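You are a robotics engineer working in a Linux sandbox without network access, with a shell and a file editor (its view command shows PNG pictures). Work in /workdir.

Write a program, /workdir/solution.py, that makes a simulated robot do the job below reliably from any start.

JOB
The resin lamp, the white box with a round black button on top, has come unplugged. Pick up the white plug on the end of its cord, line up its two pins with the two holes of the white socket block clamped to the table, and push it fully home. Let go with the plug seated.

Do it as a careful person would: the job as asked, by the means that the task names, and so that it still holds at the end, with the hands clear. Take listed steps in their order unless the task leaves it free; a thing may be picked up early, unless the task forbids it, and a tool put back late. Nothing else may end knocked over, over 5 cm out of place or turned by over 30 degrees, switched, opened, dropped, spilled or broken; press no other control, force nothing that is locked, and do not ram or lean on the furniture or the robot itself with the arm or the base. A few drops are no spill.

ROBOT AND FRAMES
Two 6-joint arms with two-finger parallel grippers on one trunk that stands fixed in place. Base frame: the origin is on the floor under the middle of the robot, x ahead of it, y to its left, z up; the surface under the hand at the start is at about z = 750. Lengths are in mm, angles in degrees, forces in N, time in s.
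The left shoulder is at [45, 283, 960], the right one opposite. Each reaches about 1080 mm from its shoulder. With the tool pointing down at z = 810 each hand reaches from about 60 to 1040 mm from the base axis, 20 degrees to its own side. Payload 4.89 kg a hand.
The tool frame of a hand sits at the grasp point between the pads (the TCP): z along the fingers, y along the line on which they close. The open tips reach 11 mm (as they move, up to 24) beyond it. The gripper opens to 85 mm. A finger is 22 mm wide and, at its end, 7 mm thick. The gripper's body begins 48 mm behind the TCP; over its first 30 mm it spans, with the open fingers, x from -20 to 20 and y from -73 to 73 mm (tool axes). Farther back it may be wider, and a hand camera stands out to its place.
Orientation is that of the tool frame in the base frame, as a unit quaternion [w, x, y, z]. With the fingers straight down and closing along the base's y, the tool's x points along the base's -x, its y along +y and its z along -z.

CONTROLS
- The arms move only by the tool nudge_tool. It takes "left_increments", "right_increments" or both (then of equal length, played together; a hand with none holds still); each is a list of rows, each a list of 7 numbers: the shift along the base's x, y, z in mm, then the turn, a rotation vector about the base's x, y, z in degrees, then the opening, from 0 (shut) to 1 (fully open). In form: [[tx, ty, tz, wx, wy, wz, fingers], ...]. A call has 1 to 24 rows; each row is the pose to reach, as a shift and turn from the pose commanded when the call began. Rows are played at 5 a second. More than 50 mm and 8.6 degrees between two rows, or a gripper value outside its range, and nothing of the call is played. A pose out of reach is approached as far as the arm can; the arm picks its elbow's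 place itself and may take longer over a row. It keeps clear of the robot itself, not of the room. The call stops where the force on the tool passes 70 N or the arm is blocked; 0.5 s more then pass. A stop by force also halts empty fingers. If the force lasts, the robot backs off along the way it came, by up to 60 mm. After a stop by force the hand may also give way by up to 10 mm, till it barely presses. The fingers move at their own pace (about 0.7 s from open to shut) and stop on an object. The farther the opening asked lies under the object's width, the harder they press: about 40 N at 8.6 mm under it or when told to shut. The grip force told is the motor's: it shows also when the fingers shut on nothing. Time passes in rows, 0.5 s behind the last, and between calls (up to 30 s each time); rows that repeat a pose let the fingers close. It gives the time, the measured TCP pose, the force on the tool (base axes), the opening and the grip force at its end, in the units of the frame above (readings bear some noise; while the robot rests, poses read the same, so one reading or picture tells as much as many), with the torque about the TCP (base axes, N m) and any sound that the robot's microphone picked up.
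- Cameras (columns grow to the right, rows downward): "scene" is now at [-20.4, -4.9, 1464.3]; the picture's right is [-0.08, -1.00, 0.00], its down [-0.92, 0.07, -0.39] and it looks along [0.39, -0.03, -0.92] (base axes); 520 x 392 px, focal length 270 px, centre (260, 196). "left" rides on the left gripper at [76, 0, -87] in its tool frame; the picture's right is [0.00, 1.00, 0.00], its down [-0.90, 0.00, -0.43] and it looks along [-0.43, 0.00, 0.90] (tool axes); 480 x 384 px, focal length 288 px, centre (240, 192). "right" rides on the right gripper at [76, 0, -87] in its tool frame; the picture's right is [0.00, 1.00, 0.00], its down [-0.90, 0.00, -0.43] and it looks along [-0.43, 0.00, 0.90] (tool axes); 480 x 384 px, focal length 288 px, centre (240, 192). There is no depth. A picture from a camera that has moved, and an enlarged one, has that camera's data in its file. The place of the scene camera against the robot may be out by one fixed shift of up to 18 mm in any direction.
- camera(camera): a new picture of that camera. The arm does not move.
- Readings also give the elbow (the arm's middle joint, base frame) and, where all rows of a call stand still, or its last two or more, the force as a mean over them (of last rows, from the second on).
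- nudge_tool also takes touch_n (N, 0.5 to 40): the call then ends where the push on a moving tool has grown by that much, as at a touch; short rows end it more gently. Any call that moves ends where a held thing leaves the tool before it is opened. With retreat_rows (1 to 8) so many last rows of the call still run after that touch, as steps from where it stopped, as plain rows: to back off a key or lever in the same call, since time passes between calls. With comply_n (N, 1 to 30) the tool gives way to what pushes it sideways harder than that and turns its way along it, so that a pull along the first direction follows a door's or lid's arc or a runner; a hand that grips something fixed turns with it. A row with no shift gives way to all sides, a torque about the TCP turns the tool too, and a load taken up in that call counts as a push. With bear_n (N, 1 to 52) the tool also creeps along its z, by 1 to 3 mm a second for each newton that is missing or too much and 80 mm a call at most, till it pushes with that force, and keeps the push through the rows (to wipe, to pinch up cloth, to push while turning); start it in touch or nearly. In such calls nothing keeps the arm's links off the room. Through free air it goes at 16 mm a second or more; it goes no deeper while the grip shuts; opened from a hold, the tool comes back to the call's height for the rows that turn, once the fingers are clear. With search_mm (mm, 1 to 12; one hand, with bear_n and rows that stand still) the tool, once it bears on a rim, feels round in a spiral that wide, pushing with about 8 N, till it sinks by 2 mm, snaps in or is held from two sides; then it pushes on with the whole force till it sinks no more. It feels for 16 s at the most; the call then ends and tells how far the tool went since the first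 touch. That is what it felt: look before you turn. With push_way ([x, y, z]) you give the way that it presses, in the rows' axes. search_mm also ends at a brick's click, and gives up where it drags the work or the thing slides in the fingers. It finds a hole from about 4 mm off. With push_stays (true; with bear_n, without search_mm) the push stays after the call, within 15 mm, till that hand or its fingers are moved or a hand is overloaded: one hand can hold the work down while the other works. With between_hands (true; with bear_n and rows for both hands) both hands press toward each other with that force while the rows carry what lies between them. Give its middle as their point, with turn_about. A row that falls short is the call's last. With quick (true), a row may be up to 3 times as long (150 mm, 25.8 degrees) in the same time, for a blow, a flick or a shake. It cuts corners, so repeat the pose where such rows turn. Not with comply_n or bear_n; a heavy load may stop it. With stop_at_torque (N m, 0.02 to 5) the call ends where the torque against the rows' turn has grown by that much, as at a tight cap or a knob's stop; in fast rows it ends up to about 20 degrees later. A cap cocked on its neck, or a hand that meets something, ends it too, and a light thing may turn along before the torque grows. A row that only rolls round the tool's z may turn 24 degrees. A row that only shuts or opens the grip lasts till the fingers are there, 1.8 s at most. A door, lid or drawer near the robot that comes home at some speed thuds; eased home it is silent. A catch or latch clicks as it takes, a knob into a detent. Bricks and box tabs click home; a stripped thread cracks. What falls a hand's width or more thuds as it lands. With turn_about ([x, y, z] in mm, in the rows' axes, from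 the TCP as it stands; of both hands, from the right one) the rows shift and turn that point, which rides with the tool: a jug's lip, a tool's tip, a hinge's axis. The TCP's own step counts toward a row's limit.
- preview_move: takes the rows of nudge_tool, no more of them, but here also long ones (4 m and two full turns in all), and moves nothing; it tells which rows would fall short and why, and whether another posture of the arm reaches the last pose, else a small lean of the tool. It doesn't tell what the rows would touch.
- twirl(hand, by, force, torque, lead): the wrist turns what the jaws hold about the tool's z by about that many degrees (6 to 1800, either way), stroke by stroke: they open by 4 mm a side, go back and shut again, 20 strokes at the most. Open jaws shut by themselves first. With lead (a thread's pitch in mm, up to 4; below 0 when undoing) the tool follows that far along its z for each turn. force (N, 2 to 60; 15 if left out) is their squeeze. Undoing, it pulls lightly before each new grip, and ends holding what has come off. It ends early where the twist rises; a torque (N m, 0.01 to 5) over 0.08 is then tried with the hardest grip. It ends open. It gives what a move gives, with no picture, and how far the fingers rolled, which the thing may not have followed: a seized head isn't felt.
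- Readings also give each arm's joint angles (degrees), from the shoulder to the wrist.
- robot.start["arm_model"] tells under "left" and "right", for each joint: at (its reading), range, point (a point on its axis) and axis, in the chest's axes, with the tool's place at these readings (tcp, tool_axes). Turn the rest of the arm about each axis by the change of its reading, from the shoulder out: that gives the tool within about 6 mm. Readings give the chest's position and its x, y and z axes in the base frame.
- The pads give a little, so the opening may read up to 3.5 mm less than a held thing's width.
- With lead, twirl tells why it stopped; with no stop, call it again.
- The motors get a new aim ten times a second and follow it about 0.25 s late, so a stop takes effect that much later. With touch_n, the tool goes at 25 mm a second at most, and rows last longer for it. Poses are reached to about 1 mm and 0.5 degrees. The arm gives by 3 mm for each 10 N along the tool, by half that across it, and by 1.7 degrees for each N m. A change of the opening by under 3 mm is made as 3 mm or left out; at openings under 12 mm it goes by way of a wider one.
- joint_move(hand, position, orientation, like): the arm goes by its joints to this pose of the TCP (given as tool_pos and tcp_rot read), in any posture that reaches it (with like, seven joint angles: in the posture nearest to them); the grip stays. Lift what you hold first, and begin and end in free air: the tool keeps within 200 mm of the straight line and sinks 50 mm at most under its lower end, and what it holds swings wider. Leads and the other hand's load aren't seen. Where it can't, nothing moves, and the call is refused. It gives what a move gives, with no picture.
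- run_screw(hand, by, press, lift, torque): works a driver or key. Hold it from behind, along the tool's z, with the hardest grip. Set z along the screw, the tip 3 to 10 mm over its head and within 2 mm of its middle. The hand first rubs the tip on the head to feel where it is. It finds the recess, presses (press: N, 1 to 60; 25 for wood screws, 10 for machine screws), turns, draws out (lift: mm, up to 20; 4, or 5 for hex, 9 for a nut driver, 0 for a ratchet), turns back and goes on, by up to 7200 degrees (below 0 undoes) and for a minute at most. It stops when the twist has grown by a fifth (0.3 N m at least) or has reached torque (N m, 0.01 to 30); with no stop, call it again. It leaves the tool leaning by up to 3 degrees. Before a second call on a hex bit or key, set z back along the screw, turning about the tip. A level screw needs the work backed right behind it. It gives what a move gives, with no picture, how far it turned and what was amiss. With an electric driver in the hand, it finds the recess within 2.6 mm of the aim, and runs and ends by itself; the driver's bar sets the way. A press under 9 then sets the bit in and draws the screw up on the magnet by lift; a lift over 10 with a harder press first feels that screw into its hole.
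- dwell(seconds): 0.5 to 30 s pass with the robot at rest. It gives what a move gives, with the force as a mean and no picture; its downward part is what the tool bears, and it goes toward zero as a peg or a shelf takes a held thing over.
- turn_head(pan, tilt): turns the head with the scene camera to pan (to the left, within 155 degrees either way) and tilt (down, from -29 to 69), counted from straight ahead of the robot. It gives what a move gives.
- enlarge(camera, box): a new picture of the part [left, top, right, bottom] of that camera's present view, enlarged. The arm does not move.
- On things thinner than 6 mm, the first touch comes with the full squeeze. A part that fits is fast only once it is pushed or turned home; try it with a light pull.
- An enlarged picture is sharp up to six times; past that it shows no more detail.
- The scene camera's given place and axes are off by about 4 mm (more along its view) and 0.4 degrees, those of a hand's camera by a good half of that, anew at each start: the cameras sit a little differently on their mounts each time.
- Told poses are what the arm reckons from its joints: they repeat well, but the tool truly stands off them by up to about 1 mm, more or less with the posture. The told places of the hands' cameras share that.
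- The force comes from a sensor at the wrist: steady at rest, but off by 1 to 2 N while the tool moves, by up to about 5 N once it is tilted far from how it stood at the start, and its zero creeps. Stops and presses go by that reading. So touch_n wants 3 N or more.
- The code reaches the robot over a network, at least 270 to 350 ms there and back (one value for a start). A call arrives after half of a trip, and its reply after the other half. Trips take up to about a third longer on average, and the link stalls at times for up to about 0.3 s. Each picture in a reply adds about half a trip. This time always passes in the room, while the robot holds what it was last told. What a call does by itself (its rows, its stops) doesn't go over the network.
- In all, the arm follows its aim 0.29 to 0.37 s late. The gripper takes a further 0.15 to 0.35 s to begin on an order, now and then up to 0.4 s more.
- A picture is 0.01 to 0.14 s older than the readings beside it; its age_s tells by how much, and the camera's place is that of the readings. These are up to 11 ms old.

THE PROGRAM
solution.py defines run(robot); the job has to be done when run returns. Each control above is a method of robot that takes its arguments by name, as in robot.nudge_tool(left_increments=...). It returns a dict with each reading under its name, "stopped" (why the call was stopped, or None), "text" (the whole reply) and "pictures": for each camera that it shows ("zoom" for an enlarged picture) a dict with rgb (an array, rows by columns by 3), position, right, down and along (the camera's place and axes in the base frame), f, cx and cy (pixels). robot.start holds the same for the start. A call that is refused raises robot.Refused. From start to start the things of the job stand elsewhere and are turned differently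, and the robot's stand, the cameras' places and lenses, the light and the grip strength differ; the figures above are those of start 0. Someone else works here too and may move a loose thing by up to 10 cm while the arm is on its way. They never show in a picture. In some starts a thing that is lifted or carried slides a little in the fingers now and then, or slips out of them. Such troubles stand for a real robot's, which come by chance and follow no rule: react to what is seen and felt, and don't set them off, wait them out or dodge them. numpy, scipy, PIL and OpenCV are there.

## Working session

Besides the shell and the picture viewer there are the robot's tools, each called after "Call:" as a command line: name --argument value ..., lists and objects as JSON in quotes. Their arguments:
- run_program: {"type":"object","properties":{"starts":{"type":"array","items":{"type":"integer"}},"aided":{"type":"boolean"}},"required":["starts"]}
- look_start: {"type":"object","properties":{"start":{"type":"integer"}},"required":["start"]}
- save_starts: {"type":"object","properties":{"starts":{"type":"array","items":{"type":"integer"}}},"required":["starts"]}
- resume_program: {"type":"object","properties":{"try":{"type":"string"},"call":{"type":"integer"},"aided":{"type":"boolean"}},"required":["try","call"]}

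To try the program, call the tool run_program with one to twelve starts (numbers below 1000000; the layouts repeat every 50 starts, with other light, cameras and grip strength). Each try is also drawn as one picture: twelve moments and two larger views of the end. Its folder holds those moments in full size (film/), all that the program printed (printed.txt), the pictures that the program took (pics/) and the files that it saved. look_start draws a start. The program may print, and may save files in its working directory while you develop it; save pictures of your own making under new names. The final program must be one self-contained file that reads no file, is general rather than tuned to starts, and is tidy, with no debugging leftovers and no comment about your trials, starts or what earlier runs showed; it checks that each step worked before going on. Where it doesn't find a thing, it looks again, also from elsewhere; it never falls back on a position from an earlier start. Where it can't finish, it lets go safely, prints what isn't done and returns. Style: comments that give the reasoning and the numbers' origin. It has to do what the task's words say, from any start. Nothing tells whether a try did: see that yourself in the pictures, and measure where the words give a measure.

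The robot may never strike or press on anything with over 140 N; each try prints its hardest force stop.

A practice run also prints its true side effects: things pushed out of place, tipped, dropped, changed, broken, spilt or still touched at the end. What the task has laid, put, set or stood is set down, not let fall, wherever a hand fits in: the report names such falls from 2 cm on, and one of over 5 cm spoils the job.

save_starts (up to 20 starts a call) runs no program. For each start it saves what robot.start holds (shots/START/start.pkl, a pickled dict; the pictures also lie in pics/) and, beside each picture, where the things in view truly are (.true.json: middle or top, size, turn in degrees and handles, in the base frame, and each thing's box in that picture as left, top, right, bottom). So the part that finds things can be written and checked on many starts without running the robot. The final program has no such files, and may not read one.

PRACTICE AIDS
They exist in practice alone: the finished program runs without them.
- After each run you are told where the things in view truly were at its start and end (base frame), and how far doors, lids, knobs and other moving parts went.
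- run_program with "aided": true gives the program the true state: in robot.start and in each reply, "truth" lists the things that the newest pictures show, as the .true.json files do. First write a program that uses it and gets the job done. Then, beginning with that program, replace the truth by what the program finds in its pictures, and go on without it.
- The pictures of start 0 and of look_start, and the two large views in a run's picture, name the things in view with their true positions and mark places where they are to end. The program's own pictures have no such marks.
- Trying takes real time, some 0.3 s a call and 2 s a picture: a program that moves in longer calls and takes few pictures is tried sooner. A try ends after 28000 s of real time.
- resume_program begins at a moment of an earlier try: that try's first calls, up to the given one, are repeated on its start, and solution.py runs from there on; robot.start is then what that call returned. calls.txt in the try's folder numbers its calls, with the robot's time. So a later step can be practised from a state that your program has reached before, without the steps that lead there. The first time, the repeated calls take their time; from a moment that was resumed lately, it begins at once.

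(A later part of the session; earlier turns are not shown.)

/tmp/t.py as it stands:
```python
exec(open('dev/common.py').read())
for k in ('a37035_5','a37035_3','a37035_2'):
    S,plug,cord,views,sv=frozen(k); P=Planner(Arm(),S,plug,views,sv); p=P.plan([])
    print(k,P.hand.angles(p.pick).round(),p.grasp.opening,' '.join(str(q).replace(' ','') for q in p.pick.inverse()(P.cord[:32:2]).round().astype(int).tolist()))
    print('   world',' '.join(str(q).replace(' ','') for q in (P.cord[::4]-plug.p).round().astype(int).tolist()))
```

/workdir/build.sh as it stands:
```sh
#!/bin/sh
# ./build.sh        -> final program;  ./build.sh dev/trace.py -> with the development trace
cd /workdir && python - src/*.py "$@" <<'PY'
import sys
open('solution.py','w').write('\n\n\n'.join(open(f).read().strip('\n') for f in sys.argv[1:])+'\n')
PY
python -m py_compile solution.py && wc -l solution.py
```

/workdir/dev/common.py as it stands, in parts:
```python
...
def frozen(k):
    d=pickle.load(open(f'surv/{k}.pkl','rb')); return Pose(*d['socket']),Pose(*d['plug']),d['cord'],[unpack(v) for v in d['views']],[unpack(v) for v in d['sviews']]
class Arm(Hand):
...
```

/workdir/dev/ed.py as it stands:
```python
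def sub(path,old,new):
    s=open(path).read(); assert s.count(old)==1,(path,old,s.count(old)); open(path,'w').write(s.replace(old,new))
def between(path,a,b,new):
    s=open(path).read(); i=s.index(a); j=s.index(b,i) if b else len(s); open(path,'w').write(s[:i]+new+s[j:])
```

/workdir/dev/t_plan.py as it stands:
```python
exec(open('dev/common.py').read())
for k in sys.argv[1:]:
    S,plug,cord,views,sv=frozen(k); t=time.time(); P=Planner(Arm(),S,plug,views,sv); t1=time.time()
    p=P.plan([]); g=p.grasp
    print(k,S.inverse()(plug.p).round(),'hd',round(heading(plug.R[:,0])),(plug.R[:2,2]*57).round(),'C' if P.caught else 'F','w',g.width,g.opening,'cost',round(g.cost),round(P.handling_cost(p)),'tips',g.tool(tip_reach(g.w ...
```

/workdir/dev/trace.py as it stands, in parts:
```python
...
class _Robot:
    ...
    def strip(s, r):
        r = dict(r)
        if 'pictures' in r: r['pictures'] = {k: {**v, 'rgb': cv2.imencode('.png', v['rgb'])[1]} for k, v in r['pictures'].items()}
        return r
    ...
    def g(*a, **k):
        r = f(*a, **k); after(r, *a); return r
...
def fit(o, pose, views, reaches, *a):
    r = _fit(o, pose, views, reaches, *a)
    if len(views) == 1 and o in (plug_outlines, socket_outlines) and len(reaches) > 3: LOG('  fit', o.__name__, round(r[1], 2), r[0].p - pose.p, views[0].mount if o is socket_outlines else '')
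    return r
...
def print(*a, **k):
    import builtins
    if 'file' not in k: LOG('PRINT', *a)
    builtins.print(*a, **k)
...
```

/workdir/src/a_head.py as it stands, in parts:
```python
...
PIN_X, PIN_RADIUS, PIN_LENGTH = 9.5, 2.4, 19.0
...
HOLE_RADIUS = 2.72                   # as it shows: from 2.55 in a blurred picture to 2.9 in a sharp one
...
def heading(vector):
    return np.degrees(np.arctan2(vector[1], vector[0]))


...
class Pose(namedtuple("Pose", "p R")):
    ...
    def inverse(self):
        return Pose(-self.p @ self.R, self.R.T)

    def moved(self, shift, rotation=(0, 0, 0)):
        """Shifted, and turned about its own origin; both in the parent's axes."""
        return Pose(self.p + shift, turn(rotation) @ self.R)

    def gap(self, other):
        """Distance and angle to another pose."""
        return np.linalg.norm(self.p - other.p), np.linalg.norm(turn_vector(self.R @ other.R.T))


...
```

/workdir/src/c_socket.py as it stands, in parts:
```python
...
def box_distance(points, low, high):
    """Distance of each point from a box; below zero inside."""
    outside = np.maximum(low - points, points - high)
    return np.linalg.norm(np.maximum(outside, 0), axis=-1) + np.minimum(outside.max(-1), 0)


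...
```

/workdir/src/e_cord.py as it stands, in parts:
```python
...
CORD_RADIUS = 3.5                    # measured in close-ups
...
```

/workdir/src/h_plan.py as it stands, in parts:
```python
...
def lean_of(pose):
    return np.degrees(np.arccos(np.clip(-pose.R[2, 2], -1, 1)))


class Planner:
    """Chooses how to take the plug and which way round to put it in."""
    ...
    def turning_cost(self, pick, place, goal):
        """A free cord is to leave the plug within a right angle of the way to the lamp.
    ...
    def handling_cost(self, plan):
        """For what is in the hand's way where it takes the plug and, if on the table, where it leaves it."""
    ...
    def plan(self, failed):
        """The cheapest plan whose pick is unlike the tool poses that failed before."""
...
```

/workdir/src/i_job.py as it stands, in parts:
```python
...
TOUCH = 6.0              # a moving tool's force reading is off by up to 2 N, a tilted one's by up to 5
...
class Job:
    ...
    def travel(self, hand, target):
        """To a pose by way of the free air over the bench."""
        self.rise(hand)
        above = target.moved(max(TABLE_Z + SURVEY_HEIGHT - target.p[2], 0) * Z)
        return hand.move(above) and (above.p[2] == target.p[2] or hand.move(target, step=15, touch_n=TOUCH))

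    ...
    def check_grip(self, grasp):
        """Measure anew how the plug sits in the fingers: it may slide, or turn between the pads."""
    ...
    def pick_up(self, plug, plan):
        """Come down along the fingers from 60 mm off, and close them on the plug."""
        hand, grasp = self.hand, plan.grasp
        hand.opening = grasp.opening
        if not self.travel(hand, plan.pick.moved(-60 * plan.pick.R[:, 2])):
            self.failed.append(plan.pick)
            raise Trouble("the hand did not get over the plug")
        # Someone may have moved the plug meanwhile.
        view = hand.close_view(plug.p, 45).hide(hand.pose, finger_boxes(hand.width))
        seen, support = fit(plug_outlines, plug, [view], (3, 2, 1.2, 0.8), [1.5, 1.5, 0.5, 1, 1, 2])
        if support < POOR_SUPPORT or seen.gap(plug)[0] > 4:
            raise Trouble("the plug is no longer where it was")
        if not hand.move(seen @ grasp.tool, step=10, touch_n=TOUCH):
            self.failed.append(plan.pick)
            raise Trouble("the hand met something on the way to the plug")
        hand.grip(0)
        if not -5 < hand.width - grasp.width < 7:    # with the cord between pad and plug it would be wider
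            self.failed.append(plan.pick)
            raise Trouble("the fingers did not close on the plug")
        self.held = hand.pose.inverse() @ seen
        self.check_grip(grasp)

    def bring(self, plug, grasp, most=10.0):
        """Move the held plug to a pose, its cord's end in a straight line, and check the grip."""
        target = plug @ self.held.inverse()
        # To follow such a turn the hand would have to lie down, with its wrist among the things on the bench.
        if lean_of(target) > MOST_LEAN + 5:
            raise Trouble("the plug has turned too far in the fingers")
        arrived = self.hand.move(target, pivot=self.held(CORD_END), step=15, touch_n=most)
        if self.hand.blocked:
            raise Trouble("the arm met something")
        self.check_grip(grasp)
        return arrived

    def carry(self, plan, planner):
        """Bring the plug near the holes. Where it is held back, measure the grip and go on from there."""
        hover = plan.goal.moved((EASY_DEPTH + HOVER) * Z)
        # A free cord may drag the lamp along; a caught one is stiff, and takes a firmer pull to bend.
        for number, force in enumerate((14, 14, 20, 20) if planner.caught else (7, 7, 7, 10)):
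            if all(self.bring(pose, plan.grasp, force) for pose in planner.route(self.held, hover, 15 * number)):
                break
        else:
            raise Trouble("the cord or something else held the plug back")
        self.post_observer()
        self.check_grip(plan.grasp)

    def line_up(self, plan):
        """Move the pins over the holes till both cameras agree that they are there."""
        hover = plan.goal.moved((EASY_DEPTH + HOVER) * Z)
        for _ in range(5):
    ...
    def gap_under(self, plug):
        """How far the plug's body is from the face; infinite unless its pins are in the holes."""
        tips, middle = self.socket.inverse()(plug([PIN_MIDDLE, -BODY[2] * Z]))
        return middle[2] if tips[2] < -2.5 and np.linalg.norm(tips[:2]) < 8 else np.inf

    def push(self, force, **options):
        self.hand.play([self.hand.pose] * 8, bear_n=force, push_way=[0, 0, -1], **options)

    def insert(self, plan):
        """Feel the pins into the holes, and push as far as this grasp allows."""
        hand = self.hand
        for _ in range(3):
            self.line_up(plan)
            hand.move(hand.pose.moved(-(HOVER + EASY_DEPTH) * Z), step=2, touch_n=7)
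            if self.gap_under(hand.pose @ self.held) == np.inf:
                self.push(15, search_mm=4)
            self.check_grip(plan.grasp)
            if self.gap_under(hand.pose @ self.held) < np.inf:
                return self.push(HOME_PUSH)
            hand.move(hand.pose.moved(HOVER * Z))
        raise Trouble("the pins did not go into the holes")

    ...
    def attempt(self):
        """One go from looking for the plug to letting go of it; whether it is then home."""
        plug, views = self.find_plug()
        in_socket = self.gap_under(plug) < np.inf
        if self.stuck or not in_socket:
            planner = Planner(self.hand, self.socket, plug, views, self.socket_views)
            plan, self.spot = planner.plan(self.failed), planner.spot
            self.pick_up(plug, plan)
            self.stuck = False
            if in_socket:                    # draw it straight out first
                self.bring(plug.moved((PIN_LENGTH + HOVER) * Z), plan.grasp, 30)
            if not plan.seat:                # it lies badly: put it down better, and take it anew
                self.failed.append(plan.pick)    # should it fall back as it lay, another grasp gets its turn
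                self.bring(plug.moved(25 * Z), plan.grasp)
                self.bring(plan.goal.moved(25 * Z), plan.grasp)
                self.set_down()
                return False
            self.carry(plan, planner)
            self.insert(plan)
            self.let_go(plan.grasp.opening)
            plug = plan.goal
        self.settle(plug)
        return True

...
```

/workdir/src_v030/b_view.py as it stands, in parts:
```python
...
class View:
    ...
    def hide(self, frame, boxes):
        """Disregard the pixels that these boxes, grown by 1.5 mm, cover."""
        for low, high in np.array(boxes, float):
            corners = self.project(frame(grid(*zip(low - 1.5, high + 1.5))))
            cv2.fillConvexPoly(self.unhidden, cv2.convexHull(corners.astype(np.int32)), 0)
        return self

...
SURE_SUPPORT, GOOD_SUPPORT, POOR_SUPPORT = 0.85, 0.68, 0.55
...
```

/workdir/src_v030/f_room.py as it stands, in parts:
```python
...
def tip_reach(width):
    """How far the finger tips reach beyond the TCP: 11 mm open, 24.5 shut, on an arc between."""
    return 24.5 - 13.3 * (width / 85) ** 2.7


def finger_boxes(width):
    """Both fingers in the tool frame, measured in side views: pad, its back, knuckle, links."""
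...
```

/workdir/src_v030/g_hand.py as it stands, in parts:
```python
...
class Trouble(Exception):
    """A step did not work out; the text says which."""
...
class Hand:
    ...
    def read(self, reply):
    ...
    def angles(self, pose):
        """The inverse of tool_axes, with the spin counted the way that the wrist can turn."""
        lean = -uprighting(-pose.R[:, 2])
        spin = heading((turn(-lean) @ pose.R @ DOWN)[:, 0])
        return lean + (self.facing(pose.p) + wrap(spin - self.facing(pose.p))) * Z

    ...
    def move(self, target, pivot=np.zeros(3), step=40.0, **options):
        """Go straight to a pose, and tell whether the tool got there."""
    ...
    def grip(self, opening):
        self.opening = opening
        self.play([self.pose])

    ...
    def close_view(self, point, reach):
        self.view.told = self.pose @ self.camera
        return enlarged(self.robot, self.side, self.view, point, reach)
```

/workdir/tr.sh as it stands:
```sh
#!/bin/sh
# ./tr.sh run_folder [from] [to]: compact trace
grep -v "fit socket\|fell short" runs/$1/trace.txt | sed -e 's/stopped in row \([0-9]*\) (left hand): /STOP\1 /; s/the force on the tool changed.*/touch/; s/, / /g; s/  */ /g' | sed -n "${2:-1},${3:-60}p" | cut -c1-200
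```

```bash
cd /workdir && python - <<'EOF'
exec(open('dev/ed.py').read())
between('src/h_plan.py',"""        opening = plan.grasp.opening
""","""        leaving = 0 if plan.seat""","""        half, tip = plan.grasp.opening / 2, tip_reach(plan.grasp.width)
        # Cord that a finger meets is pushed aside. Between the pads it is pinched; and where
        # it arches high over the plug, a finger may come down inside the arch and get hooked.
        zones = [(8, box) for box in finger_boxes(plan.grasp.opening)]
        zones += [(25, ((-11, -half, -40), (11, half, tip))), (25, ((-11, -half - 20, -97), (11, half + 20, -40)))]
        on_cord = sum(cost * (box_distance(cord, *box) < CORD_RADIUS).sum() for cost, box in zones)
""")
EOF
sed -n '/def handling_cost/,/return on_cord/p' src/h_plan.py; python /tmp/t.py | grep -v world; export OMP_NUM_THREADS=1; cp /tmp/plan_new.txt /tmp/plan_old.txt; (ls surv | grep -E "^[sa]?[0-9_]+.pkl" | sed 's/.pkl//' | xargs -n 40 -P 2 python dev/t_plan.py 2>&1 | sed 's/ t [0-9. ]*$//' | sort > /tmp/plan_new.txt); diff /tmp/plan_old.txt /tmp/plan_new.txt | grep "^[<>]" | sed 's/  */ /g; s/\. / /g; s/\.\]/]/g' | sort -k2,2 -s | cut -c1-150
```

```text
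    def handling_cost(self, plan):
        """For what is in the hand's way where it takes the plug and, if on the table, where it leaves it."""
        cord = plan.pick.inverse()(self.cord[2:])
        half, tip = plan.grasp.opening / 2, tip_reach(plan.grasp.width)
        # Cord that a finger meets is pushed aside. Between the pads it is pinched; and where
        # it arches high over the plug, a finger may come down inside the arch and get hooked.
        zones = [(8, box) for box in finger_boxes(plan.grasp.opening)]
        zones += [(25, ((-11, -half, -40), (11, half, tip))), (25, ((-11, -half - 20, -97), (11, half + 20, -40)))]
        on_cord = sum(cost * (box_distance(cord, *box) < CORD_RADIUS).sum() for cost, box in zones)
        leaving = 0 if plan.seat else self.crowding_cost(plan.grasp, plan.goal @ plan.grasp.tool)
        return on_cord + self.crowding_cost(plan.grasp, plan.pick) + leaving
a37035_5 [-36. -22. -47.] 44.0 [-27,0,15] [-38,-3,12] [-47,-3,4] [-55,-4,-5] [-60,-8,-15] [-62,-10,-26] [-59,-14,-37] [-54,-20,-46] [-47,-26,-53] [-38,-32,-59] [-29,-39,-63] [-18,-44,-63] [-7,-48,-61] [2,-55,-58] [11,-60,-52] [18,-63,-43]
a37035_3 [-38. -14. -45.] 50.0 [-41,0,20] [-49,-1,12] [-58,-6,5] [-65,-8,-4] [-68,-12,-15] [-67,-16,-26] [-63,-22,-36] [-55,-26,-44] [-46,-32,-49] [-36,-37,-52] [-25,-42,-52] [-14,-48,-52] [-5,-54,-50] [6,-58,-45] [14,-60,-37] [22,-64,-29]
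a37035_2 [-37. -16. -42.] 50.0 [-27,0,15] [-35,-1,7] [-44,-6,0] [-51,-10,-8] [-57,-13,-18] [-59,-16,-30] [-53,-21,-39] [-45,-25,-46] [-36,-31,-53] [-28,-38,-57] [-19,-45,-61] [-8,-50,-61] [3,-54,-58] [13,-59,-54] [22,-62,-48] [30,-62,-38]
< a37035_2 [161 -72 -17] hd 43 [-15 34] F w 36.0 58.0 cost 4 72 tips [ 0 2 -6] pick [-24 -1 -45] place [ 1 20 -2] cord -2 True
> a37035_2 [161 -72 -17] hd 43 [-15 34] F w 36.0 50.0 cost 11 96 tips [ 0 -7 -6] pick [-37 -16 -42] place [-0 0 -2] cord -2 True
< a37035_3 [163 -70 -17] hd 39 [-13 35] F w 36.0 50.0 cost 8 88 tips [ 0 2 -6] pick [-23 0 -48] place [ 1 20 -2] cord -2 True
> a37035_3 [163 -70 -17] hd 39 [-13 35] F w 36.0 50.0 cost 26 104 tips [ 0 7 -1] pick [-38 -14 -45] place [-0 0 -2] cord -2 True
< a37035_5 [163 -66 -18] hd 40 [-20 33] F w 36.0 58.0 cost 4 80 tips [ 0 2 -6] pick [-21 -8 -49] place [ 1 20 -2] cord -2 True
> a37035_5 [163 -66 -18] hd 40 [-20 33] F w 36.0 44.0 cost 19 96 tips [ 0 -7 -6] pick [-36 -22 -47] place [-0 0 -2] cord -2 True
```

```bash
cd /workdir && python - <<'EOF'
exec(open('dev/ed.py').read())
p='src/i_job.py'
between(p,"""        hand, grasp = self.hand, plan.grasp
        hand.opening = grasp.opening
""","""    def bring(""","""        hand, grasp = self.hand, plan.grasp
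        hand.opening = grasp.opening
        self.failed.append(plan.pick)        # till it has worked
        if not self.travel(hand, plan.pick.moved(-60 * plan.pick.R[:, 2])):
            raise Trouble("the hand did not get over the plug")
        # Someone may have moved the plug meanwhile.
        view = hand.close_view(plug.p, 45).hide(hand.pose, finger_boxes(hand.width))
        seen, support = fit(plug_outlines, plug, [view], (3, 2, 1.2, 0.8), [1.5, 1.5, 0.5, 1, 1, 2])
        if support < POOR_SUPPORT or seen.gap(plug)[0] > 4:
            raise Trouble("the plug does not show where it was")
        if not hand.move(seen @ grasp.tool, step=10, touch_n=TOUCH):
            raise Trouble("the hand met something on the way to the plug")
        hand.grip(0)
        # The 7 mm cord between a pad and the plug reads as 3.5 more, since the pads give.
        if not -5 < hand.width - grasp.width < 3:
            raise Trouble("the fingers did not close on the plug alone")
        self.held = hand.pose.inverse() @ seen
        self.check_grip(grasp)
        # A pick that only rights the plug stays on the list: it may fall back as it lay.
        if plan.seat:
            self.failed.pop()

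""")
sub(p,"""                self.failed.append(plan.pick)    # should it fall back as it lay, another grasp gets its turn
""","")
sub(p,"""            if self.gap_under(hand.pose @ self.held) == np.inf:
                self.push(15, search_mm=4)
""","""            # The pins' tapered tips are 2.5 mm long: till 2 mm past that they may be stuck on the rims.
            if self.gap_under(hand.pose @ self.held) > PIN_LENGTH - 4.5:
                self.push(15, search_mm=4)
""")
EOF
./build.sh dev/trace.py; grep -h -A1 "touch_n': 7} .* 8[34][0-9]\.[0-9]\] .*stopped" runs/02[89]*/trace.txt runs/03*/trace.txt | grep -o "tips \[[^]]*\]" | tr -d '[]' | awk '{print $4}' | sort -n | tr '\n' ' '; grep -c search_mm runs/02[2-9]*/trace.txt runs/03*/trace.txt | grep -v ":0"
```

```text
1449 solution.py
runs/022_start0/trace.txt:1
runs/024_start210/trace.txt:1
```

```bash
cd /workdir && python - <<'EOF'
import glob,re
o=[]
for f in sorted(glob.glob('runs/02[2-9]*/trace.txt')+glob.glob('runs/03*/trace.txt')):
    L=open(f).read().split('\n')
    for i,l in enumerate(L):
        if "'bear_n': 40" in l:
            for k in range(i-1,i-4,-1):
                m=re.search(r'grip .*tips \[([^]]*)\]',L[k])
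                if m: o.append(float(m[1].split()[2])); break
print(len(o),sorted(o))
EOF
grep -B3 -A4 search_mm runs/024_start210/trace.txt | grep -v "fit s" | cut -c1-330
```

```text
64 [-13.2, -12.5, -8.7, -8.2, -8.0, -8.0, -7.9, -7.4, -7.2, -7.2, -7.1, -7.1, -7.0, -7.0, -7.0, -6.9, -6.8, -6.8, -6.7, -6.6, -6.5, -6.5, -6.4, -6.4, -6.3, -6.3, -6.3, -6.3, -6.2, -6.2, -6.2, -6.0, -6.0, -6.0, -5.8, -5.8, -5.7, -5.6, -5.5, -5.5, -5.4, -5.2, -5.1, -5.1, -5.1, -5.0, -5.0, -4.8, -4.7, -4.7, -4.7, -4.6, -4.5, -4.0, -4.0, -4.0, -3.8, -3.8, -3.7, -3.5, -3.1, -2.9, -2.9, -2.7]
 129.8 grip 0.82 slid [-1.   0.2 -0.7] [-0.4  2.  -1.2] tips [ 0.  -0.4  4. ] tilt [-0.2 -0.2] hd 92.5 side
 133.9   #70 l 10 {'touch_n': 7} [304.2, 81.2, 839.8] F [-0.1, -0.5, -1.4] T [0.02, 0.01, -0.05] w 40.2 39.0 stopped in row 6 (left hand): the force on the tool changed by as much as was asked; the c 
 133.9   move fell short left [9.7 0. ]
 142.8   #71 l 8 {'bear_n': 15, 'push_way': [0, 0, -1], 'search_mm': 4} [304.8, 83.1, 827.0] F [-0.9, -0.9, -1.2] T [-0.02, -0.09, 0.0] w 40.2 38.8 stopped in row 8 (left hand): it sank and bears again, or is held from two sides; the comm ['the left tool went since the first touch: [0.6, 1.9, -12.3]']
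 142.8 grip 0.83 slid [-0.8  0.1  0. ] [-0.4  6.  -1.4] tips [ -0.   -2.5 -13.2] tilt [-0.4  6.5] hd 90.2 side
 147.3   #74 l 8 {'bear_n': 40.0, 'push_way': [0, 0, -1]} [305.2, 82.7, 821.4] F [-7.4, 3.0, 27.7] T [-0.17, 0.01, -0.13] w 39.9 38.5  ['heard: snap']
 152.2   move fell short left [10.9  0.8]
```

```bash
cd /workdir && python - <<'EOF'
exec(open('dev/ed.py').read())
p='src/i_job.py'
sub(p,"""            # The pins' tapered tips are 2.5 mm long: till 2 mm past that they may be stuck on the rims.
            if self.gap_under(hand.pose @ self.held) > PIN_LENGTH - 4.5:
                self.push(15, search_mm=4)
            self.check_grip(plan.grasp)
""","""            self.check_grip(plan.grasp)
            if self.gap_under(hand.pose @ self.held) == np.inf:      # the pins stand on the face or on the rims
                self.push(15, search_mm=4)
                self.check_grip(plan.grasp)
""")
EOF
sed -n '/def insert/,/did not go into/p' src/i_job.py; ./build.sh dev/trace.py
```

```text
    def insert(self, plan):
        """Feel the pins into the holes, and push as far as this grasp allows."""
        hand = self.hand
        for _ in range(3):
            self.line_up(plan)
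            hand.move(hand.pose.moved(-(HOVER + EASY_DEPTH) * Z), step=2, touch_n=7)
            self.check_grip(plan.grasp)
            if self.gap_under(hand.pose @ self.held) == np.inf:      # the pins stand on the face or on the rims
                self.push(15, search_mm=4)
                self.check_grip(plan.grasp)
            if self.gap_under(hand.pose @ self.held) < np.inf:
                return self.push(HOME_PUSH)
            hand.move(hand.pose.moved(HOVER * Z))
        raise Trouble("the pins did not go into the holes")
1449 solution.py
```

Call:
run_program --starts '[37035,32012,34112,4339,210,40035]'

```text
start 37035: the program ran to its end; ended at 215 s after 106 calls; force stops 0; side effects: none; picture: runs/032_start37035/film.png
truly, at the start (base frame, mm): resin lamp plug middle [472.0, 17.0, 771.0], turned 35.0 degrees; socket middle [305.0, 110.0, 782.0], turned 90.0 degrees; resin lamp button middle [440.0, -90.0, 843.0], slid to -0.0 (shut 0.0, open 2.0); clay roller crank middle [634.0, 243.0, 874.0], turned to 0.0 degrees (shut 0.0, open 360.0); resin lamp cord middle [441.0, -22.0, 810.0]; resin lamp middle [405.0, -140.0, 795.0], turned 90.0 degrees; back roller middle [606.0, 195.0, 855.0], turned to 0.0 degrees (shut 0.0, open 360.0); resin lamp drawer middle [442.0, -140.0, 774.0], slid to 0.0 (shut 0.0, open 100.0); sponge middle [615.0, 15.0, 766.0]; resin pot lid middle [528.0, -259.0, 779.0], turned 90.0 degrees; rinsing cup middle [675.0, -222.0, 788.0], turned 90.0 degrees; resin pot middle [528.0, -259.0, 765.0], turned 90.0 degrees; green paint pot lid middle [551.0, -319.0, 779.0], turned 90.0 degrees; yellow clay ball middle [634.0, -300.0, 763.0]; green paint pot middle [551.0, -319.0, 765.0], turned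 90.0 degrees; pink polymer clay slab middle [740.0, 20.0, 754.0], turned 96.0 degrees
truly, at the end (base frame, mm): resin lamp plug middle [305.0, 110.0, 796.0], turned 90.0 degrees; socket middle [305.0, 110.0, 782.0], turned 90.0 degrees; resin lamp cord middle [355.0, 39.0, 814.0]; paint brush middle [376.0, -535.0, 837.0], turned 90.0 degrees; paint brush middle [334.0, -550.0, 838.0], turned 91.0 degrees; paint brush middle [341.0, -506.0, 837.0], turned 90.0 degrees; ball modelling tool middle [537.0, -634.0, 825.0], turned 116.0 degrees; cone modelling tool middle [547.0, -627.0, 826.0], turned 129.0 degrees; resin lamp button middle [440.0, -90.0, 843.0], slid to -0.0 (shut 0.0, open 2.0); brush cup middle [350.0, -530.0, 795.0], turned 90.0 degrees; back roller middle [606.0, 195.0, 855.0], turned to 0.0 degrees (shut 0.0, open 360.0); glass tool jar middle [540.0, -639.0, 809.0], turned 111.0 degrees; resin lamp middle [405.0, -140.0, 795.0], turned 90.0 degrees; yellow paint pot lid middle [535.0, -500.0, 779.0], turned 90.0 degrees; short white cord middle [417.0, -705.0, 751.0]; small paint pot lid middle [454.0, -729.0, 760.0], turned 90.0 degrees
truly, parts that move: resin lamp button slides from 0 (shut) to 2 (open) mm: -0 at the start, -0 to -0 on the way, -0 at the end; clay roller crank turns from 0 (shut) to 360 (open) degrees: 0 at the start, 0 to 0 on the way, 0 at the end; back roller turns from 0 (shut) to 360 (open) degrees: 0 at the start, 0 to 0 on the way, 0 at the end; resin lamp drawer slides from 0 (shut) to 100 (open) mm: 0 at the start, 0 to 0 on the way, 0 at the end; banding wheel plate turns from 0 (shut) to 360 (open) degrees: -0 at the start, -0 to -0 on the way, -0 at the end
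Starting over: the plug slipped out of the fingers.
The plug is home.

start 32012: the program ran to its end; ended at 130 s after 71 calls; force stops 0; side effects: none; picture: runs/032_start32012/film.png
truly, at the start (base frame, mm): resin lamp plug middle [443.0, 72.0, 772.0], turned -103.0 degrees; socket middle [355.0, 110.0, 782.0], turned 90.0 degrees; resin lamp button middle [490.0, -90.0, 843.0], slid to -0.0 (shut 0.0, open 2.0); back roller middle [656.0, 195.0, 855.0], turned to 0.0 degrees (shut 0.0, open 360.0); resin lamp cord middle [406.0, 43.0, 762.0]; resin lamp middle [455.0, -140.0, 795.0], turned 90.0 degrees; clay roller crank middle [684.0, 243.0, 874.0], turned to 0.0 degrees (shut 0.0, open 360.0); resin lamp drawer middle [492.0, -140.0, 774.0], slid to 0.0 (shut 0.0, open 100.0); sponge middle [665.0, 15.0, 766.0]
truly, at the end (base frame, mm): resin lamp plug middle [355.0, 110.0, 796.0], turned 90.0 degrees; socket middle [355.0, 110.0, 782.0], turned 90.0 degrees; resin lamp cord middle [400.0, 48.0, 769.0]; paint brush middle [384.0, -550.0, 838.0], turned 91.0 degrees; paint brush middle [426.0, -535.0, 837.0], turned 90.0 degrees; paint brush middle [391.0, -506.0, 837.0], turned 90.0 degrees; resin lamp button middle [490.0, -90.0, 843.0], slid to -0.0 (shut 0.0, open 2.0); brush cup middle [400.0, -530.0, 795.0], turned 90.0 degrees; ball modelling tool middle [587.0, -634.0, 825.0], turned 116.0 degrees; back roller middle [656.0, 195.0, 855.0], turned to 0.0 degrees (shut 0.0, open 360.0); resin lamp middle [455.0, -140.0, 795.0], turned 90.0 degrees; glass tool jar middle [590.0, -639.0, 809.0], turned 111.0 degrees; magenta clay pendant middle [381.0, -705.0, 755.0], turned 108.0 degrees; toothpick middle [345.0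, -685.0, 751.0], turned 88.0 degrees; short white cord middle [467.0, -705.0, 751.0]; scoop modelling tool middle [336.0, -718.0, 754.0], turned 86.0 degrees
truly, parts that move: resin lamp button slides from 0 (shut) to 2 (open) mm: -0 at the start, -0 to -0 on the way, -0 at the end; back roller turns from 0 (shut) to 360 (open) degrees: 0 at the start, 0 to 0 on the way, 0 at the end; clay roller crank turns from 0 (shut) to 360 (open) degrees: 0 at the start, 0 to 0 on the way, 0 at the end; resin lamp drawer slides from 0 (shut) to 100 (open) mm: 0 at the start, 0 to 0 on the way, 0 at the end; banding wheel plate turns from 0 (shut) to 360 (open) degrees: -0 at the start, -0 to -0 on the way, -0 at the end
The plug is home.

start 34112: the program ran to its end; ended at 138 s after 74 calls; force stops 0; side effects: none; picture: runs/032_start34112/film.png
truly, at the start (base frame, mm): resin lamp plug middle [443.0, 72.0, 772.0], turned -103.0 degrees; socket middle [355.0, 110.0, 782.0], turned 90.0 degrees; resin lamp button middle [490.0, -90.0, 843.0], slid to -0.0 (shut 0.0, open 2.0); back roller middle [656.0, 195.0, 855.0], turned to 0.0 degrees (shut 0.0, open 360.0); clay roller crank middle [684.0, 243.0, 874.0], turned to 0.0 degrees (shut 0.0, open 360.0); sponge middle [665.0, 15.0, 766.0]; resin lamp middle [455.0, -140.0, 795.0], turned 90.0 degrees; resin lamp drawer middle [492.0, -140.0, 774.0], slid to 0.0 (shut 0.0, open 100.0); resin lamp cord middle [406.0, 43.0, 762.0]; pink polymer clay slab middle [790.0, 20.0, 754.0], turned 96.0 degrees; resin pot lid middle [578.0, -259.0, 779.0], turned 90.0 degrees; rinsing cup middle [725.0, -222.0, 788.0], turned 90.0 degrees; resin pot middle [578.0, -259.0, 765.0], turned 90.0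 degrees
truly, at the end (base frame, mm): resin lamp plug middle [355.0, 110.0, 796.0], turned 90.0 degrees; socket middle [355.0, 110.0, 782.0], turned 90.0 degrees; resin lamp cord middle [399.0, 48.0, 769.0]; paint brush middle [384.0, -549.0, 838.0], turned 91.0 degrees; paint brush middle [426.0, -534.0, 837.0], turned 90.0 degrees; paint brush middle [391.0, -506.0, 837.0], turned 90.0 degrees; resin lamp button middle [490.0, -90.0, 843.0], slid to -0.0 (shut 0.0, open 2.0); brush cup middle [400.0, -530.0, 795.0], turned 90.0 degrees; ball modelling tool middle [588.0, -634.0, 825.0], turned 116.0 degrees; resin lamp middle [455.0, -140.0, 795.0], turned 90.0 degrees; glass tool jar middle [590.0, -639.0, 809.0], turned 111.0 degrees; magenta clay pendant middle [381.0, -705.0, 755.0], turned 108.0 degrees; toothpick middle [345.0, -685.0, 751.0], turned 88.0 degrees; resin lamp drawer middle [492.0, -140.0, 774.0], slid to 0.0 (shut 0.0, open 100.0); short white cord middle [468.0, -705.0, 751.0]; scoop modelling tool middle [336.0, -718.0, 754.0], turned 86.0 degrees
truly, parts that move: resin lamp button slides from 0 (shut) to 2 (open) mm: -0 at the start, -0 to -0 on the way, -0 at the end; back roller turns from 0 (shut) to 360 (open) degrees: 0 at the start, 0 to 0 on the way, 0 at the end; clay roller crank turns from 0 (shut) to 360 (open) degrees: 0 at the start, 0 to 0 on the way, 0 at the end; resin lamp drawer slides from 0 (shut) to 100 (open) mm: 0 at the start, 0 to 0 on the way, 0 at the end; banding wheel plate turns from 0 (shut) to 360 (open) degrees: -0 at the start, -0 to -0 on the way, -0 at the end
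The plug is home.

start 4339: the program ran to its end; ended at 160 s after 81 calls; force stops 0; side effects: none; picture: runs/032_start4339/film.png
truly, at the start (base frame, mm): resin lamp plug middle [583.0, -100.0, 771.0], turned 164.0 degrees; socket middle [355.0, 110.0, 782.0], turned 90.0 degrees; clay roller crank middle [684.0, 243.0, 874.0], turned to 0.0 degrees (shut 0.0, open 360.0); back roller middle [656.0, 195.0, 855.0], turned to 0.0 degrees (shut 0.0, open 360.0); resin lamp button middle [490.0, -90.0, 843.0], slid to -0.0 (shut 0.0, open 2.0); resin pot lid middle [578.0, -259.0, 779.0], turned 90.0 degrees; rinsing cup middle [725.0, -222.0, 788.0], turned 90.0 degrees; green paint pot lid middle [601.0, -319.0, 779.0], turned 90.0 degrees; resin lamp middle [455.0, -140.0, 795.0], turned 90.0 degrees; green paint pot middle [601.0, -319.0, 765.0], turned 90.0 degrees; resin lamp drawer middle [492.0, -140.0, 774.0], slid to 0.0 (shut 0.0, open 100.0); yellow clay ball middle [684.0, -300.0, 763.0]; blue paint pot lid middle [572.0, -388.0, 779.0], turned 90.0 degrees; banding wheel plate middle [435.0, -365.0, 800.0], turned to -0.0 degrees (shut 0.0, open 360.0); blue paint pot middle [572.0, -388.0, 765.0], turned 90.0 degrees; sponge middle [665.0, 15.0, 766.0]
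truly, at the end (base frame, mm): resin lamp plug middle [355.0, 110.0, 796.0], turned 90.0 degrees; socket middle [355.0, 110.0, 782.0], turned 90.0 degrees; resin lamp cord middle [431.0, 51.0, 777.0]; paint brush middle [384.0, -550.0, 838.0], turned 91.0 degrees; paint brush middle [426.0, -535.0, 837.0], turned 90.0 degrees; resin lamp button middle [490.0, -90.0, 843.0], slid to -0.0 (shut 0.0, open 2.0); paint brush middle [391.0, -506.0, 837.0], turned 90.0 degrees; resin lamp middle [455.0, -140.0, 795.0], turned 90.0 degrees; brush cup middle [400.0, -530.0, 795.0], turned 90.0 degrees; ball modelling tool middle [587.0, -634.0, 825.0], turned 116.0 degrees; resin lamp drawer middle [492.0, -140.0, 774.0], slid to 0.0 (shut 0.0, open 100.0); glass tool jar middle [590.0, -639.0, 809.0], turned 111.0 degrees; magenta clay pendant middle [381.0, -705.0, 755.0], turned 108.0 degrees; toothpick middle [345.0, -685.0, 751.0], turned 88.0 degrees; short white cord middle [467.0, -705.0, 751.0]; scoop modelling tool middle [336.0, -718.0, 754.0], turned 86.0 degrees
truly, parts that move: clay roller crank turns from 0 (shut) to 360 (open) degrees: 0 at the start, 0 to 0 on the way, 0 at the end; back roller turns from 0 (shut) to 360 (open) degrees: 0 at the start, 0 to 0 on the way, 0 at the end; resin lamp button slides from 0 (shut) to 2 (open) mm: -0 at the start, -0 to -0 on the way, -0 at the end; resin lamp drawer slides from 0 (shut) to 100 (open) mm: 0 at the start, 0 to 0 on the way, 0 at the end; banding wheel plate turns from 0 (shut) to 360 (open) degrees: -0 at the start, -0 to -0 on the way, -0 at the end
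The plug is home.

start 210: the program ran to its end; ended at 217 s after 109 calls; force stops 0; side effects: none; picture: runs/032_start210/film.png
truly, at the start (base frame, mm): resin lamp plug middle [533.0, 42.0, 771.0], turned -165.0 degrees; socket middle [305.0, 60.0, 782.0], turned 90.0 degrees; resin lamp button middle [440.0, -140.0, 843.0], slid to -0.0 (shut 0.0, open 2.0); resin lamp middle [405.0, -190.0, 795.0], turned 90.0 degrees; clay roller crank middle [634.0, 193.0, 874.0], turned to 0.0 degrees (shut 0.0, open 360.0); resin lamp drawer middle [442.0, -190.0, 774.0], slid to 0.0 (shut 0.0, open 100.0); resin pot lid middle [528.0, -309.0, 779.0], turned 90.0 degrees; sponge middle [615.0, -35.0, 766.0]; back roller middle [606.0, 145.0, 855.0], turned to 0.0 degrees (shut 0.0, open 360.0); rinsing cup middle [675.0, -272.0, 788.0], turned 90.0 degrees; resin pot middle [528.0, -309.0, 765.0], turned 90.0 degrees; green paint pot lid middle [551.0, -369.0, 779.0], turned 90.0 degrees; resin lamp cord middle [449.0, 21.0, 762.0]; green paint pot middle [551.0, -369.0, 765.0], turned 90.0 degrees; yellow clay ball middle [634.0, -350.0, 763.0]; pink polymer clay slab middle [740.0, -30.0, 754.0], turned 96.0 degrees
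truly, at the end (base frame, mm): resin lamp plug middle [305.0, 60.0, 796.0], turned 90.0 degrees; socket middle [305.0, 60.0, 782.0], turned 90.0 degrees; resin lamp cord middle [384.0, 6.0, 769.0]; paint brush middle [376.0, -585.0, 837.0], turned 90.0 degrees; paint brush middle [334.0, -600.0, 838.0], turned 91.0 degrees; paint brush middle [341.0, -556.0, 837.0], turned 90.0 degrees; resin lamp button middle [440.0, -140.0, 843.0], slid to -0.0 (shut 0.0, open 2.0); brush cup middle [350.0, -580.0, 795.0], turned 90.0 degrees; ball modelling tool middle [537.0, -684.0, 825.0], turned 116.0 degrees; back roller middle [606.0, 145.0, 855.0], turned to 0.0 degrees (shut 0.0, open 360.0); glass tool jar middle [540.0, -689.0, 809.0], turned 111.0 degrees; resin lamp middle [405.0, -190.0, 795.0], turned 90.0 degrees; yellow paint pot lid middle [535.0, -550.0, 779.0], turned 90.0 degrees; banding wheel plate middle [385.0, -415.0, 800.0], turned to -0.0 degrees (shut 0.0, open 360.0); yellow paint pot middle [535.0, -550.0, 765.0], turned 90.0 degrees; red paint pot lid middle [562.0, -492.0, 779.0], turned 90.0 degrees
truly, parts that move: resin lamp button slides from 0 (shut) to 2 (open) mm: -0 at the start, -0 to -0 on the way, -0 at the end; clay roller crank turns from 0 (shut) to 360 (open) degrees: 0 at the start, 0 to 0 on the way, 0 at the end; resin lamp drawer slides from 0 (shut) to 100 (open) mm: 0 at the start, 0 to 0 on the way, 0 at the end; back roller turns from 0 (shut) to 360 (open) degrees: 0 at the start, 0 to 0 on the way, 0 at the end; banding wheel plate turns from 0 (shut) to 360 (open) degrees: -0 at the start, -0 to -0 on the way, -0 at the end
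Starting over: the plug slipped out of the fingers.
The plug is home.

start 40035: the program ran to its end; ended at 145 s after 72 calls; force stops 0; side effects: none; picture: runs/032_start40035/film.png
truly, at the start (base frame, mm): resin lamp plug middle [472.0, 17.0, 771.0], turned 35.0 degrees; socket middle [305.0, 110.0, 782.0], turned 90.0 degrees; clay roller crank middle [634.0, 243.0, 874.0], turned to 0.0 degrees (shut 0.0, open 360.0); back roller middle [606.0, 195.0, 855.0], turned to 0.0 degrees (shut 0.0, open 360.0); resin lamp button middle [440.0, -90.0, 843.0], slid to -0.0 (shut 0.0, open 2.0); resin lamp cord middle [441.0, -22.0, 810.0]; resin lamp middle [405.0, -140.0, 795.0], turned 90.0 degrees; resin lamp drawer middle [442.0, -140.0, 774.0], slid to 0.0 (shut 0.0, open 100.0); resin pot lid middle [528.0, -259.0, 779.0], turned 90.0 degrees; rinsing cup middle [675.0, -222.0, 788.0], turned 90.0 degrees; resin pot middle [528.0, -259.0, 765.0], turned 90.0 degrees; sponge middle [615.0, 15.0, 766.0]; green paint pot lid middle [551.0, -319.0, 779.0], turned 90.0 degrees; green paint pot middle [551.0, -319.0, 765.0], turned 90.0 degrees; yellow clay ball middle [634.0, -300.0, 763.0]; blue paint pot lid middle [522.0, -388.0, 779.0], turned 90.0 degrees
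truly, at the end (base frame, mm): resin lamp plug middle [305.0, 110.0, 796.0], turned 90.0 degrees; socket middle [305.0, 110.0, 782.0], turned 90.0 degrees; resin lamp cord middle [355.0, 39.0, 814.0]; paint brush middle [376.0, -534.0, 837.0], turned 90.0 degrees; paint brush middle [334.0, -549.0, 838.0], turned 91.0 degrees; paint brush middle [341.0, -506.0, 837.0], turned 90.0 degrees; resin lamp button middle [440.0, -90.0, 843.0], slid to -0.0 (shut 0.0, open 2.0); ball modelling tool middle [538.0, -634.0, 825.0], turned 116.0 degrees; cone modelling tool middle [547.0, -627.0, 826.0], turned 129.0 degrees; brush cup middle [350.0, -530.0, 795.0], turned 90.0 degrees; glass tool jar middle [540.0, -639.0, 809.0], turned 111.0 degrees; resin lamp middle [405.0, -140.0, 795.0], turned 90.0 degrees; back roller middle [606.0, 195.0, 855.0], turned to 0.0 degrees (shut 0.0, open 360.0); yellow paint pot lid middle [535.0, -500.0, 779.0], turned 90.0 degrees; short white cord middle [418.0, -705.0, 751.0]; small paint pot lid middle [455.0, -728.0, 760.0], turned 90.0 degrees
truly, parts that move: clay roller crank turns from 0 (shut) to 360 (open) degrees: 0 at the start, 0 to 0 on the way, 0 at the end; back roller turns from 0 (shut) to 360 (open) degrees: 0 at the start, 0 to 0 on the way, 0 at the end; resin lamp button slides from 0 (shut) to 2 (open) mm: -0 at the start, -0 to -0 on the way, -0 at the end; resin lamp drawer slides from 0 (shut) to 100 (open) mm: 0 at the start, 0 to 0 on the way, 0 at the end; banding wheel plate turns from 0 (shut) to 360 (open) degrees: -0 at the start, -0 to -0 on the way, -0 at the end
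The plug is home.
```

```bash
cd /workdir && cp -r src src_v032; grep -h "socket True" runs/032_*/trace.txt | cut -c1-70; for s in 37035 210; do echo == $s; ./tr.sh 032_start$s 3 60 | grep -v "fit plug\|look\| 6.0}" | sed '/PRINT/q' | sed 's/ T \[[^]]*\]//' | tail -7; done; ./tr.sh 032_start4339 1 80 | tail -16 | sed 's/ T \[[^]]*\]//'; python - <<'EOF'
# how often do slips go with the kind of grasp?
import glob,re,collections
c=collections.Counter()
for f in sorted(glob.glob('runs/02[2-9]*/trace.txt')+glob.glob('runs/03*/trace.txt')):
    w=None
    for l in open(f):
        m=re.search(r'plan caught (\w+).* w (\d+)\.0',l)
        if m: w=(m[2],); c[w+('n',)]+=1
        if 'PRINT Starting over' in l and w: c[w+(l.split('over: ')[1].strip()[:24],)]+=1
for k in sorted(c): print(k,c[k])
EOF
```

```text
  23.4 socket True [305.4  59.3 793. ] hd0.1 z[-0.  0.] mount [ 1.2 -0
  23.9 socket True [354.9 109.9 792.8] hd0.1 z[0. 0.] mount [-1.5  0.6
  23.4 socket True [355.7 110.9 793. ] hd-0.0 z[-0.  0.] mount [ 0.1  
  23.8 socket True [304.7 108.7 792.9] hd-0.0 z[0. 0.] mount [-2.1 -0.
  23.2 socket True [305.2 109.9 792.8] hd-0.1 z[0. 0.] mount [-0.5 -0.
  23.1 socket True [354.5 111.8 792.8] hd-0.3 z[ 0. -0.] mount [-0.1 -
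== 37035
 59.4 find_plug [473.5 13.8 782.9] [471.9 14. 780.8] hd34.6 z[ 2.5 -7.9] 0.93
 59.4 plan caught False 312 bulge 90 w 40.0 62.0 cost 8.0 0.0 tips [17.4 0. -6. ] pick [ 7.9 2.5 34.7] place [-0. 0. 90.] cord 0 True
 92.2 #45 l 1 {} [487.0 21.6 797.7] F [0.2 0.1 0.2] w 40.0 32.6 
 92.2 grip 0.63 slid [-0.9 -0.7 1.3] [ 0.4 2.5 -0.8] tips [164.6 -92.6 -42. ] tilt [ 4.6 -6.3] hd 34.3 
 96.6 #47 l 7 {'touch_n': 7} [486.9 21.7 868.8] F [0.0 0.7 -0.1] w 0.0 26.3 STOP6 the held thing left the tool; the commanded pose is now the 
 96.6 PRINT Starting over: the plug slipped out of the fingers.
== 210
 59.4 plan caught False 312 bulge -116 w 40.0 62.0 cost 12.5 0.0 tips [16. 0. -5.4] pick [ 5.4 -21.1 -164.3] place [-15. -0. 90.1] cord 0 True
 84.6 #44 l 1 {} [510.3 34.9 796.5] F [-1.5 0.1 -1.0] w 39.9 38.8 
 84.6 grip 0.97 slid [-0.6 0.7 0.2] [-0.9 -3.5 -0. ] tips [229.5 -18. -41.4] tilt [-2.3 -1.5] hd -164.0 
 90.5 #46 l 8 {'touch_n': 7} [510.2 34.6 893.8] F [-2.2 -1.5 -3.1] w 39.9 38.9 
 90.5 grip 0.94 slid [ 4.2 1.3 -16.3] [-0.3 -7. -2.6] tips [224.9 -20.7 39. ] tilt [1. 0.1] hd -166.5 
 93.7 #48 l 22 {'touch_n': 7} [519.7 45.9 908.1] F [-0.9 -0.3 -0.3] w 29.0 0.1 STOP8 the held thing left the tool; the commanded pose is now the 
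 93.7 PRINT Starting over: the plug slipped out of the fingers.
 101.5 grip 0.93 slid [-0.8 0. -0.3] [ 0.7 -2.4 -0.3] tips [ 229. -212.2 63.8] tilt [1.5 5. ] hd 163.9 
 110.7 #57 l 22 {'touch_n': 7} [541.3 67.1 900.7] F [0.0 0.2 -0.6] w 40.3 39.3 
 116.6 #58 l 19 {'touch_n': 7} [444.5 94.8 904.2] F [-0.3 0.4 -1.2] w 40.0 39.8 
 116.6 grip 0.94 slid [-1.4 0.6 -0.5] [ 0.5 -1.8 -0.7] tips [89.6 -1.8 62.4] tilt [-0.1 0.9] hd 89.3 
 122.6 #60 l 8 {'touch_n': 7} [355.3 96.1 852.1] F [-0.3 0.5 0.5] w 40.0 39.7 
 122.6 grip 0.87 slid [-0.8 0.8 -1.1] [-0.3 -1.8 -1.2] tips [0.7 0.5 9.9] tilt [-1.2 -0.1] hd 89.3 
 130.7 #63 r 3 {'touch_n': 6.0} [353.9 -79.0 925.6] F [0.5 -0.6 0.6] w 85.1 0.1 
 130.7 grip 0.72 slid [ 0.1 0.2 -2.5] [ 0.3 -0.3 -1.3] tips [1.1 0.4 8.6] tilt [-0.6 1.4] hd 89.1 side
 133.7 #66 l 2 {'touch_n': 14} [354.6 94.9 846.9] F [-0.3 0.9 0.9] w 40.0 39.4 
 133.7 grip 0.7 slid [ 0. 0.4 -2.1] [ 0.2 -0.2 -1. ] tips [-0.4 0.4 4.1] tilt [-0.2 0. ] hd 90.0 side
 138.0 #69 l 10 {'touch_n': 7} [355.2 94.6 836.0] F [-0.2 -0.2 0.1] w 40.0 39.3 STOP9 touch
 138.0 grip 0.74 slid [-0.1 0.4 -1.8] [-0.2 -0.6 -1.9] tips [ 0.2 0.1 -6.5] tilt [-0.3 -0.2] hd 89.1 side
 142.2 #72 l 8 {'bear_n': 40.0 'push_way': [0 0 -1]} [355.3 94.2 823.5] F [-8.7 1.9 38.0] w 40.0 39.8 ['heard: snap']
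 146.4 seen_gap -0.1
 146.4 PRINT The plug is home.
 159.5 cpu 23
('36', 'injected slip.') 1
('36', 'n') 55
('36', 'the cord or something el') 3
('36', 'the fingers met somethin') 4
('36', 'the plug is no longer wh') 3
('40', 'injected slip.') 3
('40', 'n') 54
('40', 'the cord or something el') 1
('40', 'the pins did not go into') 1
('40', 'the plug did not go full') 2
('40', 'the plug slipped out of ') 6
('40', 'the right hand did not g') 1
```

```bash
cd /workdir && cat > dev/t_alt.py <<'EOF'
exec(open('dev/common.py').read())
_g=grasps
def total(P,p):
    pick=p.pick; place=p.goal@p.grasp.tool
    tc=P.turning_cost(pick,place,p.goal) if p.seat else 150
    return p.grasp.cost+0.3*lean_of(pick)+0.5*lean_of(place)*p.seat+tc+P.handling_cost(p),tc,P.handling_cost(p)
for k in sys.argv[1:]:
    S,plug,cord,views,sv=frozen(k); P=Planner(Arm(),S,plug,views,sv); grasps=_g; p=P.plan([])
    if p.grasp.width==36: print(k,'w36'); continue
    grasps=lambda: (g for g in _g() if g.width==36)
    try: q=P.plan([])
    except Trouble: print(k,'none'); continue
    print('%-9s'%k,'C' if P.caught else 'F','w40 %3.0f (turn %2.0f hand %2.0f)'%total(P,p),'| w36 %3.0f (turn %2.0f hand %3.0f)'%total(P,q),q.seat,q.grasp.opening,q.grasp.tool(tip_reach(36)*Z).round().astype(int),'pick',P.hand.angles(q.pick).round().astype(int),'place',P.hand.angles(q.goal@q.grasp.tool).round().astype(int),'cord',round(heading(-q.goal.R[:,1])))
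EOF
export OMP_NUM_THREADS=1; ls surv | grep -E "^s[0-9]+.pkl" | sed 's/.pkl//' | xargs -n 21 -P 2 python dev/t_alt.py > /tmp/alt.txt 2>&1; grep -c " w36$" /tmp/alt.txt; grep -v " w36$" /tmp/alt.txt | sed 's/  */ /g' | sort -k2,2; grep -h "grip .* slid" runs/02[2-9]*/trace.txt runs/03*/trace.txt | wc -l
```

```text
20
s23008 C w40 17 (turn 8 hand 0) | w36 21 (turn 8 hand 8) True 50.0 [ 0 0 -6] pick [ 2 -1 -100] place [ 0 0 -181] cord -1
s25012 C w40 60 (turn 17 hand 22) | w36 94 (turn 17 hand 25) True 58.0 [ 0 7 -1] pick [ 10 28 -13] place [ 0 -30 -180] cord 0
s26014 C w40 18 (turn 9 hand 0) | w36 21 (turn 9 hand 7) True 50.0 [ 0 0 -6] pick [ 2 1 88] place [0 0 0] cord 0
s12128 F w40 13 (turn 5 hand 0) | w36 72 (turn 71 hand 0) True 58.0 [ 0 0 -6] pick [ 0 1 -67] place [ 0 0 -1] cord 179
s146 F w40 81 (turn 73 hand 0) | w36 85 (turn 73 hand 8) True 50.0 [ 0 0 -6] pick [ 0 0 -126] place [0 0 0] cord -180
s205 F w40 65 (turn 4 hand 18) | w36 218 (turn 150 hand 24) False 44.0 [ 0 6 -1] pick [ 0 6 -182] place [-38 -12 -73] cord -73
s210 F w40 31 (turn 5 hand 0) | w36 133 (turn 71 hand 24) True 58.0 [ 0 4 -5] pick [ 30 3 -73] place [-1 30 2] cord -178
s211 F w40 14 (turn 6 hand 0) | w36 107 (turn 72 hand 16) True 44.0 [ 0 7 -6] pick [ -1 0 -97] place [0 0 0] cord -180
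s2131 F w40 15 (turn 4 hand 0) | w36 73 (turn 71 hand 0) True 58.0 [ 0 0 -6] pick [ -5 -7 -33] place [0 0 0] cord -180
s216 F w40 87 (turn 74 hand 0) | w36 92 (turn 74 hand 3) True 58.0 [ 0 1 -6] pick [ 4 28 -190] place [ 0 -10 0] cord -180
s218 F w40 12 (turn 4 hand 0) | w36 71 (turn 70 hand 0) True 58.0 [ 0 0 -6] pick [ -1 0 -10] place [ 0 0 -1] cord 179
s22005 F w40 65 (turn 4 hand 18) | w36 206 (turn 150 hand 12) False 44.0 [ 0 6 -1] pick [ 0 6 -181] place [-38 -13 -72] cord -72
s224 F w40 17 (turn 2 hand 0) | w36 24 (turn 2 hand 8) True 58.0 [ 0 7 -6] pick [ -18 12 -124] place [0 0 0] cord 0
s24009 F w40 10 (turn 2 hand 0) | w36 38 (turn 2 hand 32) True 50.0 [ 0 0 -6] pick [ -2 0 -87] place [0 0 0] cord 0
s28017 F w40 18 (turn 6 hand 0) | w36 135 (turn 72 hand 25) True 58.0 [ 0 -4 -5] pick [ -29 11 -111] place [ 0 -30 0] cord 180
s3235 F w40 12 (turn 1 hand 0) | w36 107 (turn 1 hand 56) True 58.0 [ 0 7 -1] pick [-18 -12 -55] place [ 0 -30 -1] cord -1
s4339 F w40 15 (turn 6 hand 0) | w36 336 (turn 72 hand 223) True 44.0 [ 0 -5 -6] pick [ -24 4 -106] place [ -1 -20 -2] cord 178
s6543 F w40 13 (turn 5 hand 0) | w36 71 (turn 71 hand 0) True 58.0 [ 0 0 -6] pick [ 0 0 -47] place [0 0 0] cord -180
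s8747 F w40 13 (turn 5 hand 0) | w36 71 (turn 71 hand 0) True 58.0 [ 0 0 -6] pick [ 1 -1 -47] place [0 0 0] cord 180
s9848 F w40 13 (turn 5 hand 0) | w36 72 (turn 71 hand 0) True 58.0 [ 0 0 -6] pick [ 0 -1 -73] place [0 0 0] cord -180
s204 none
664
```

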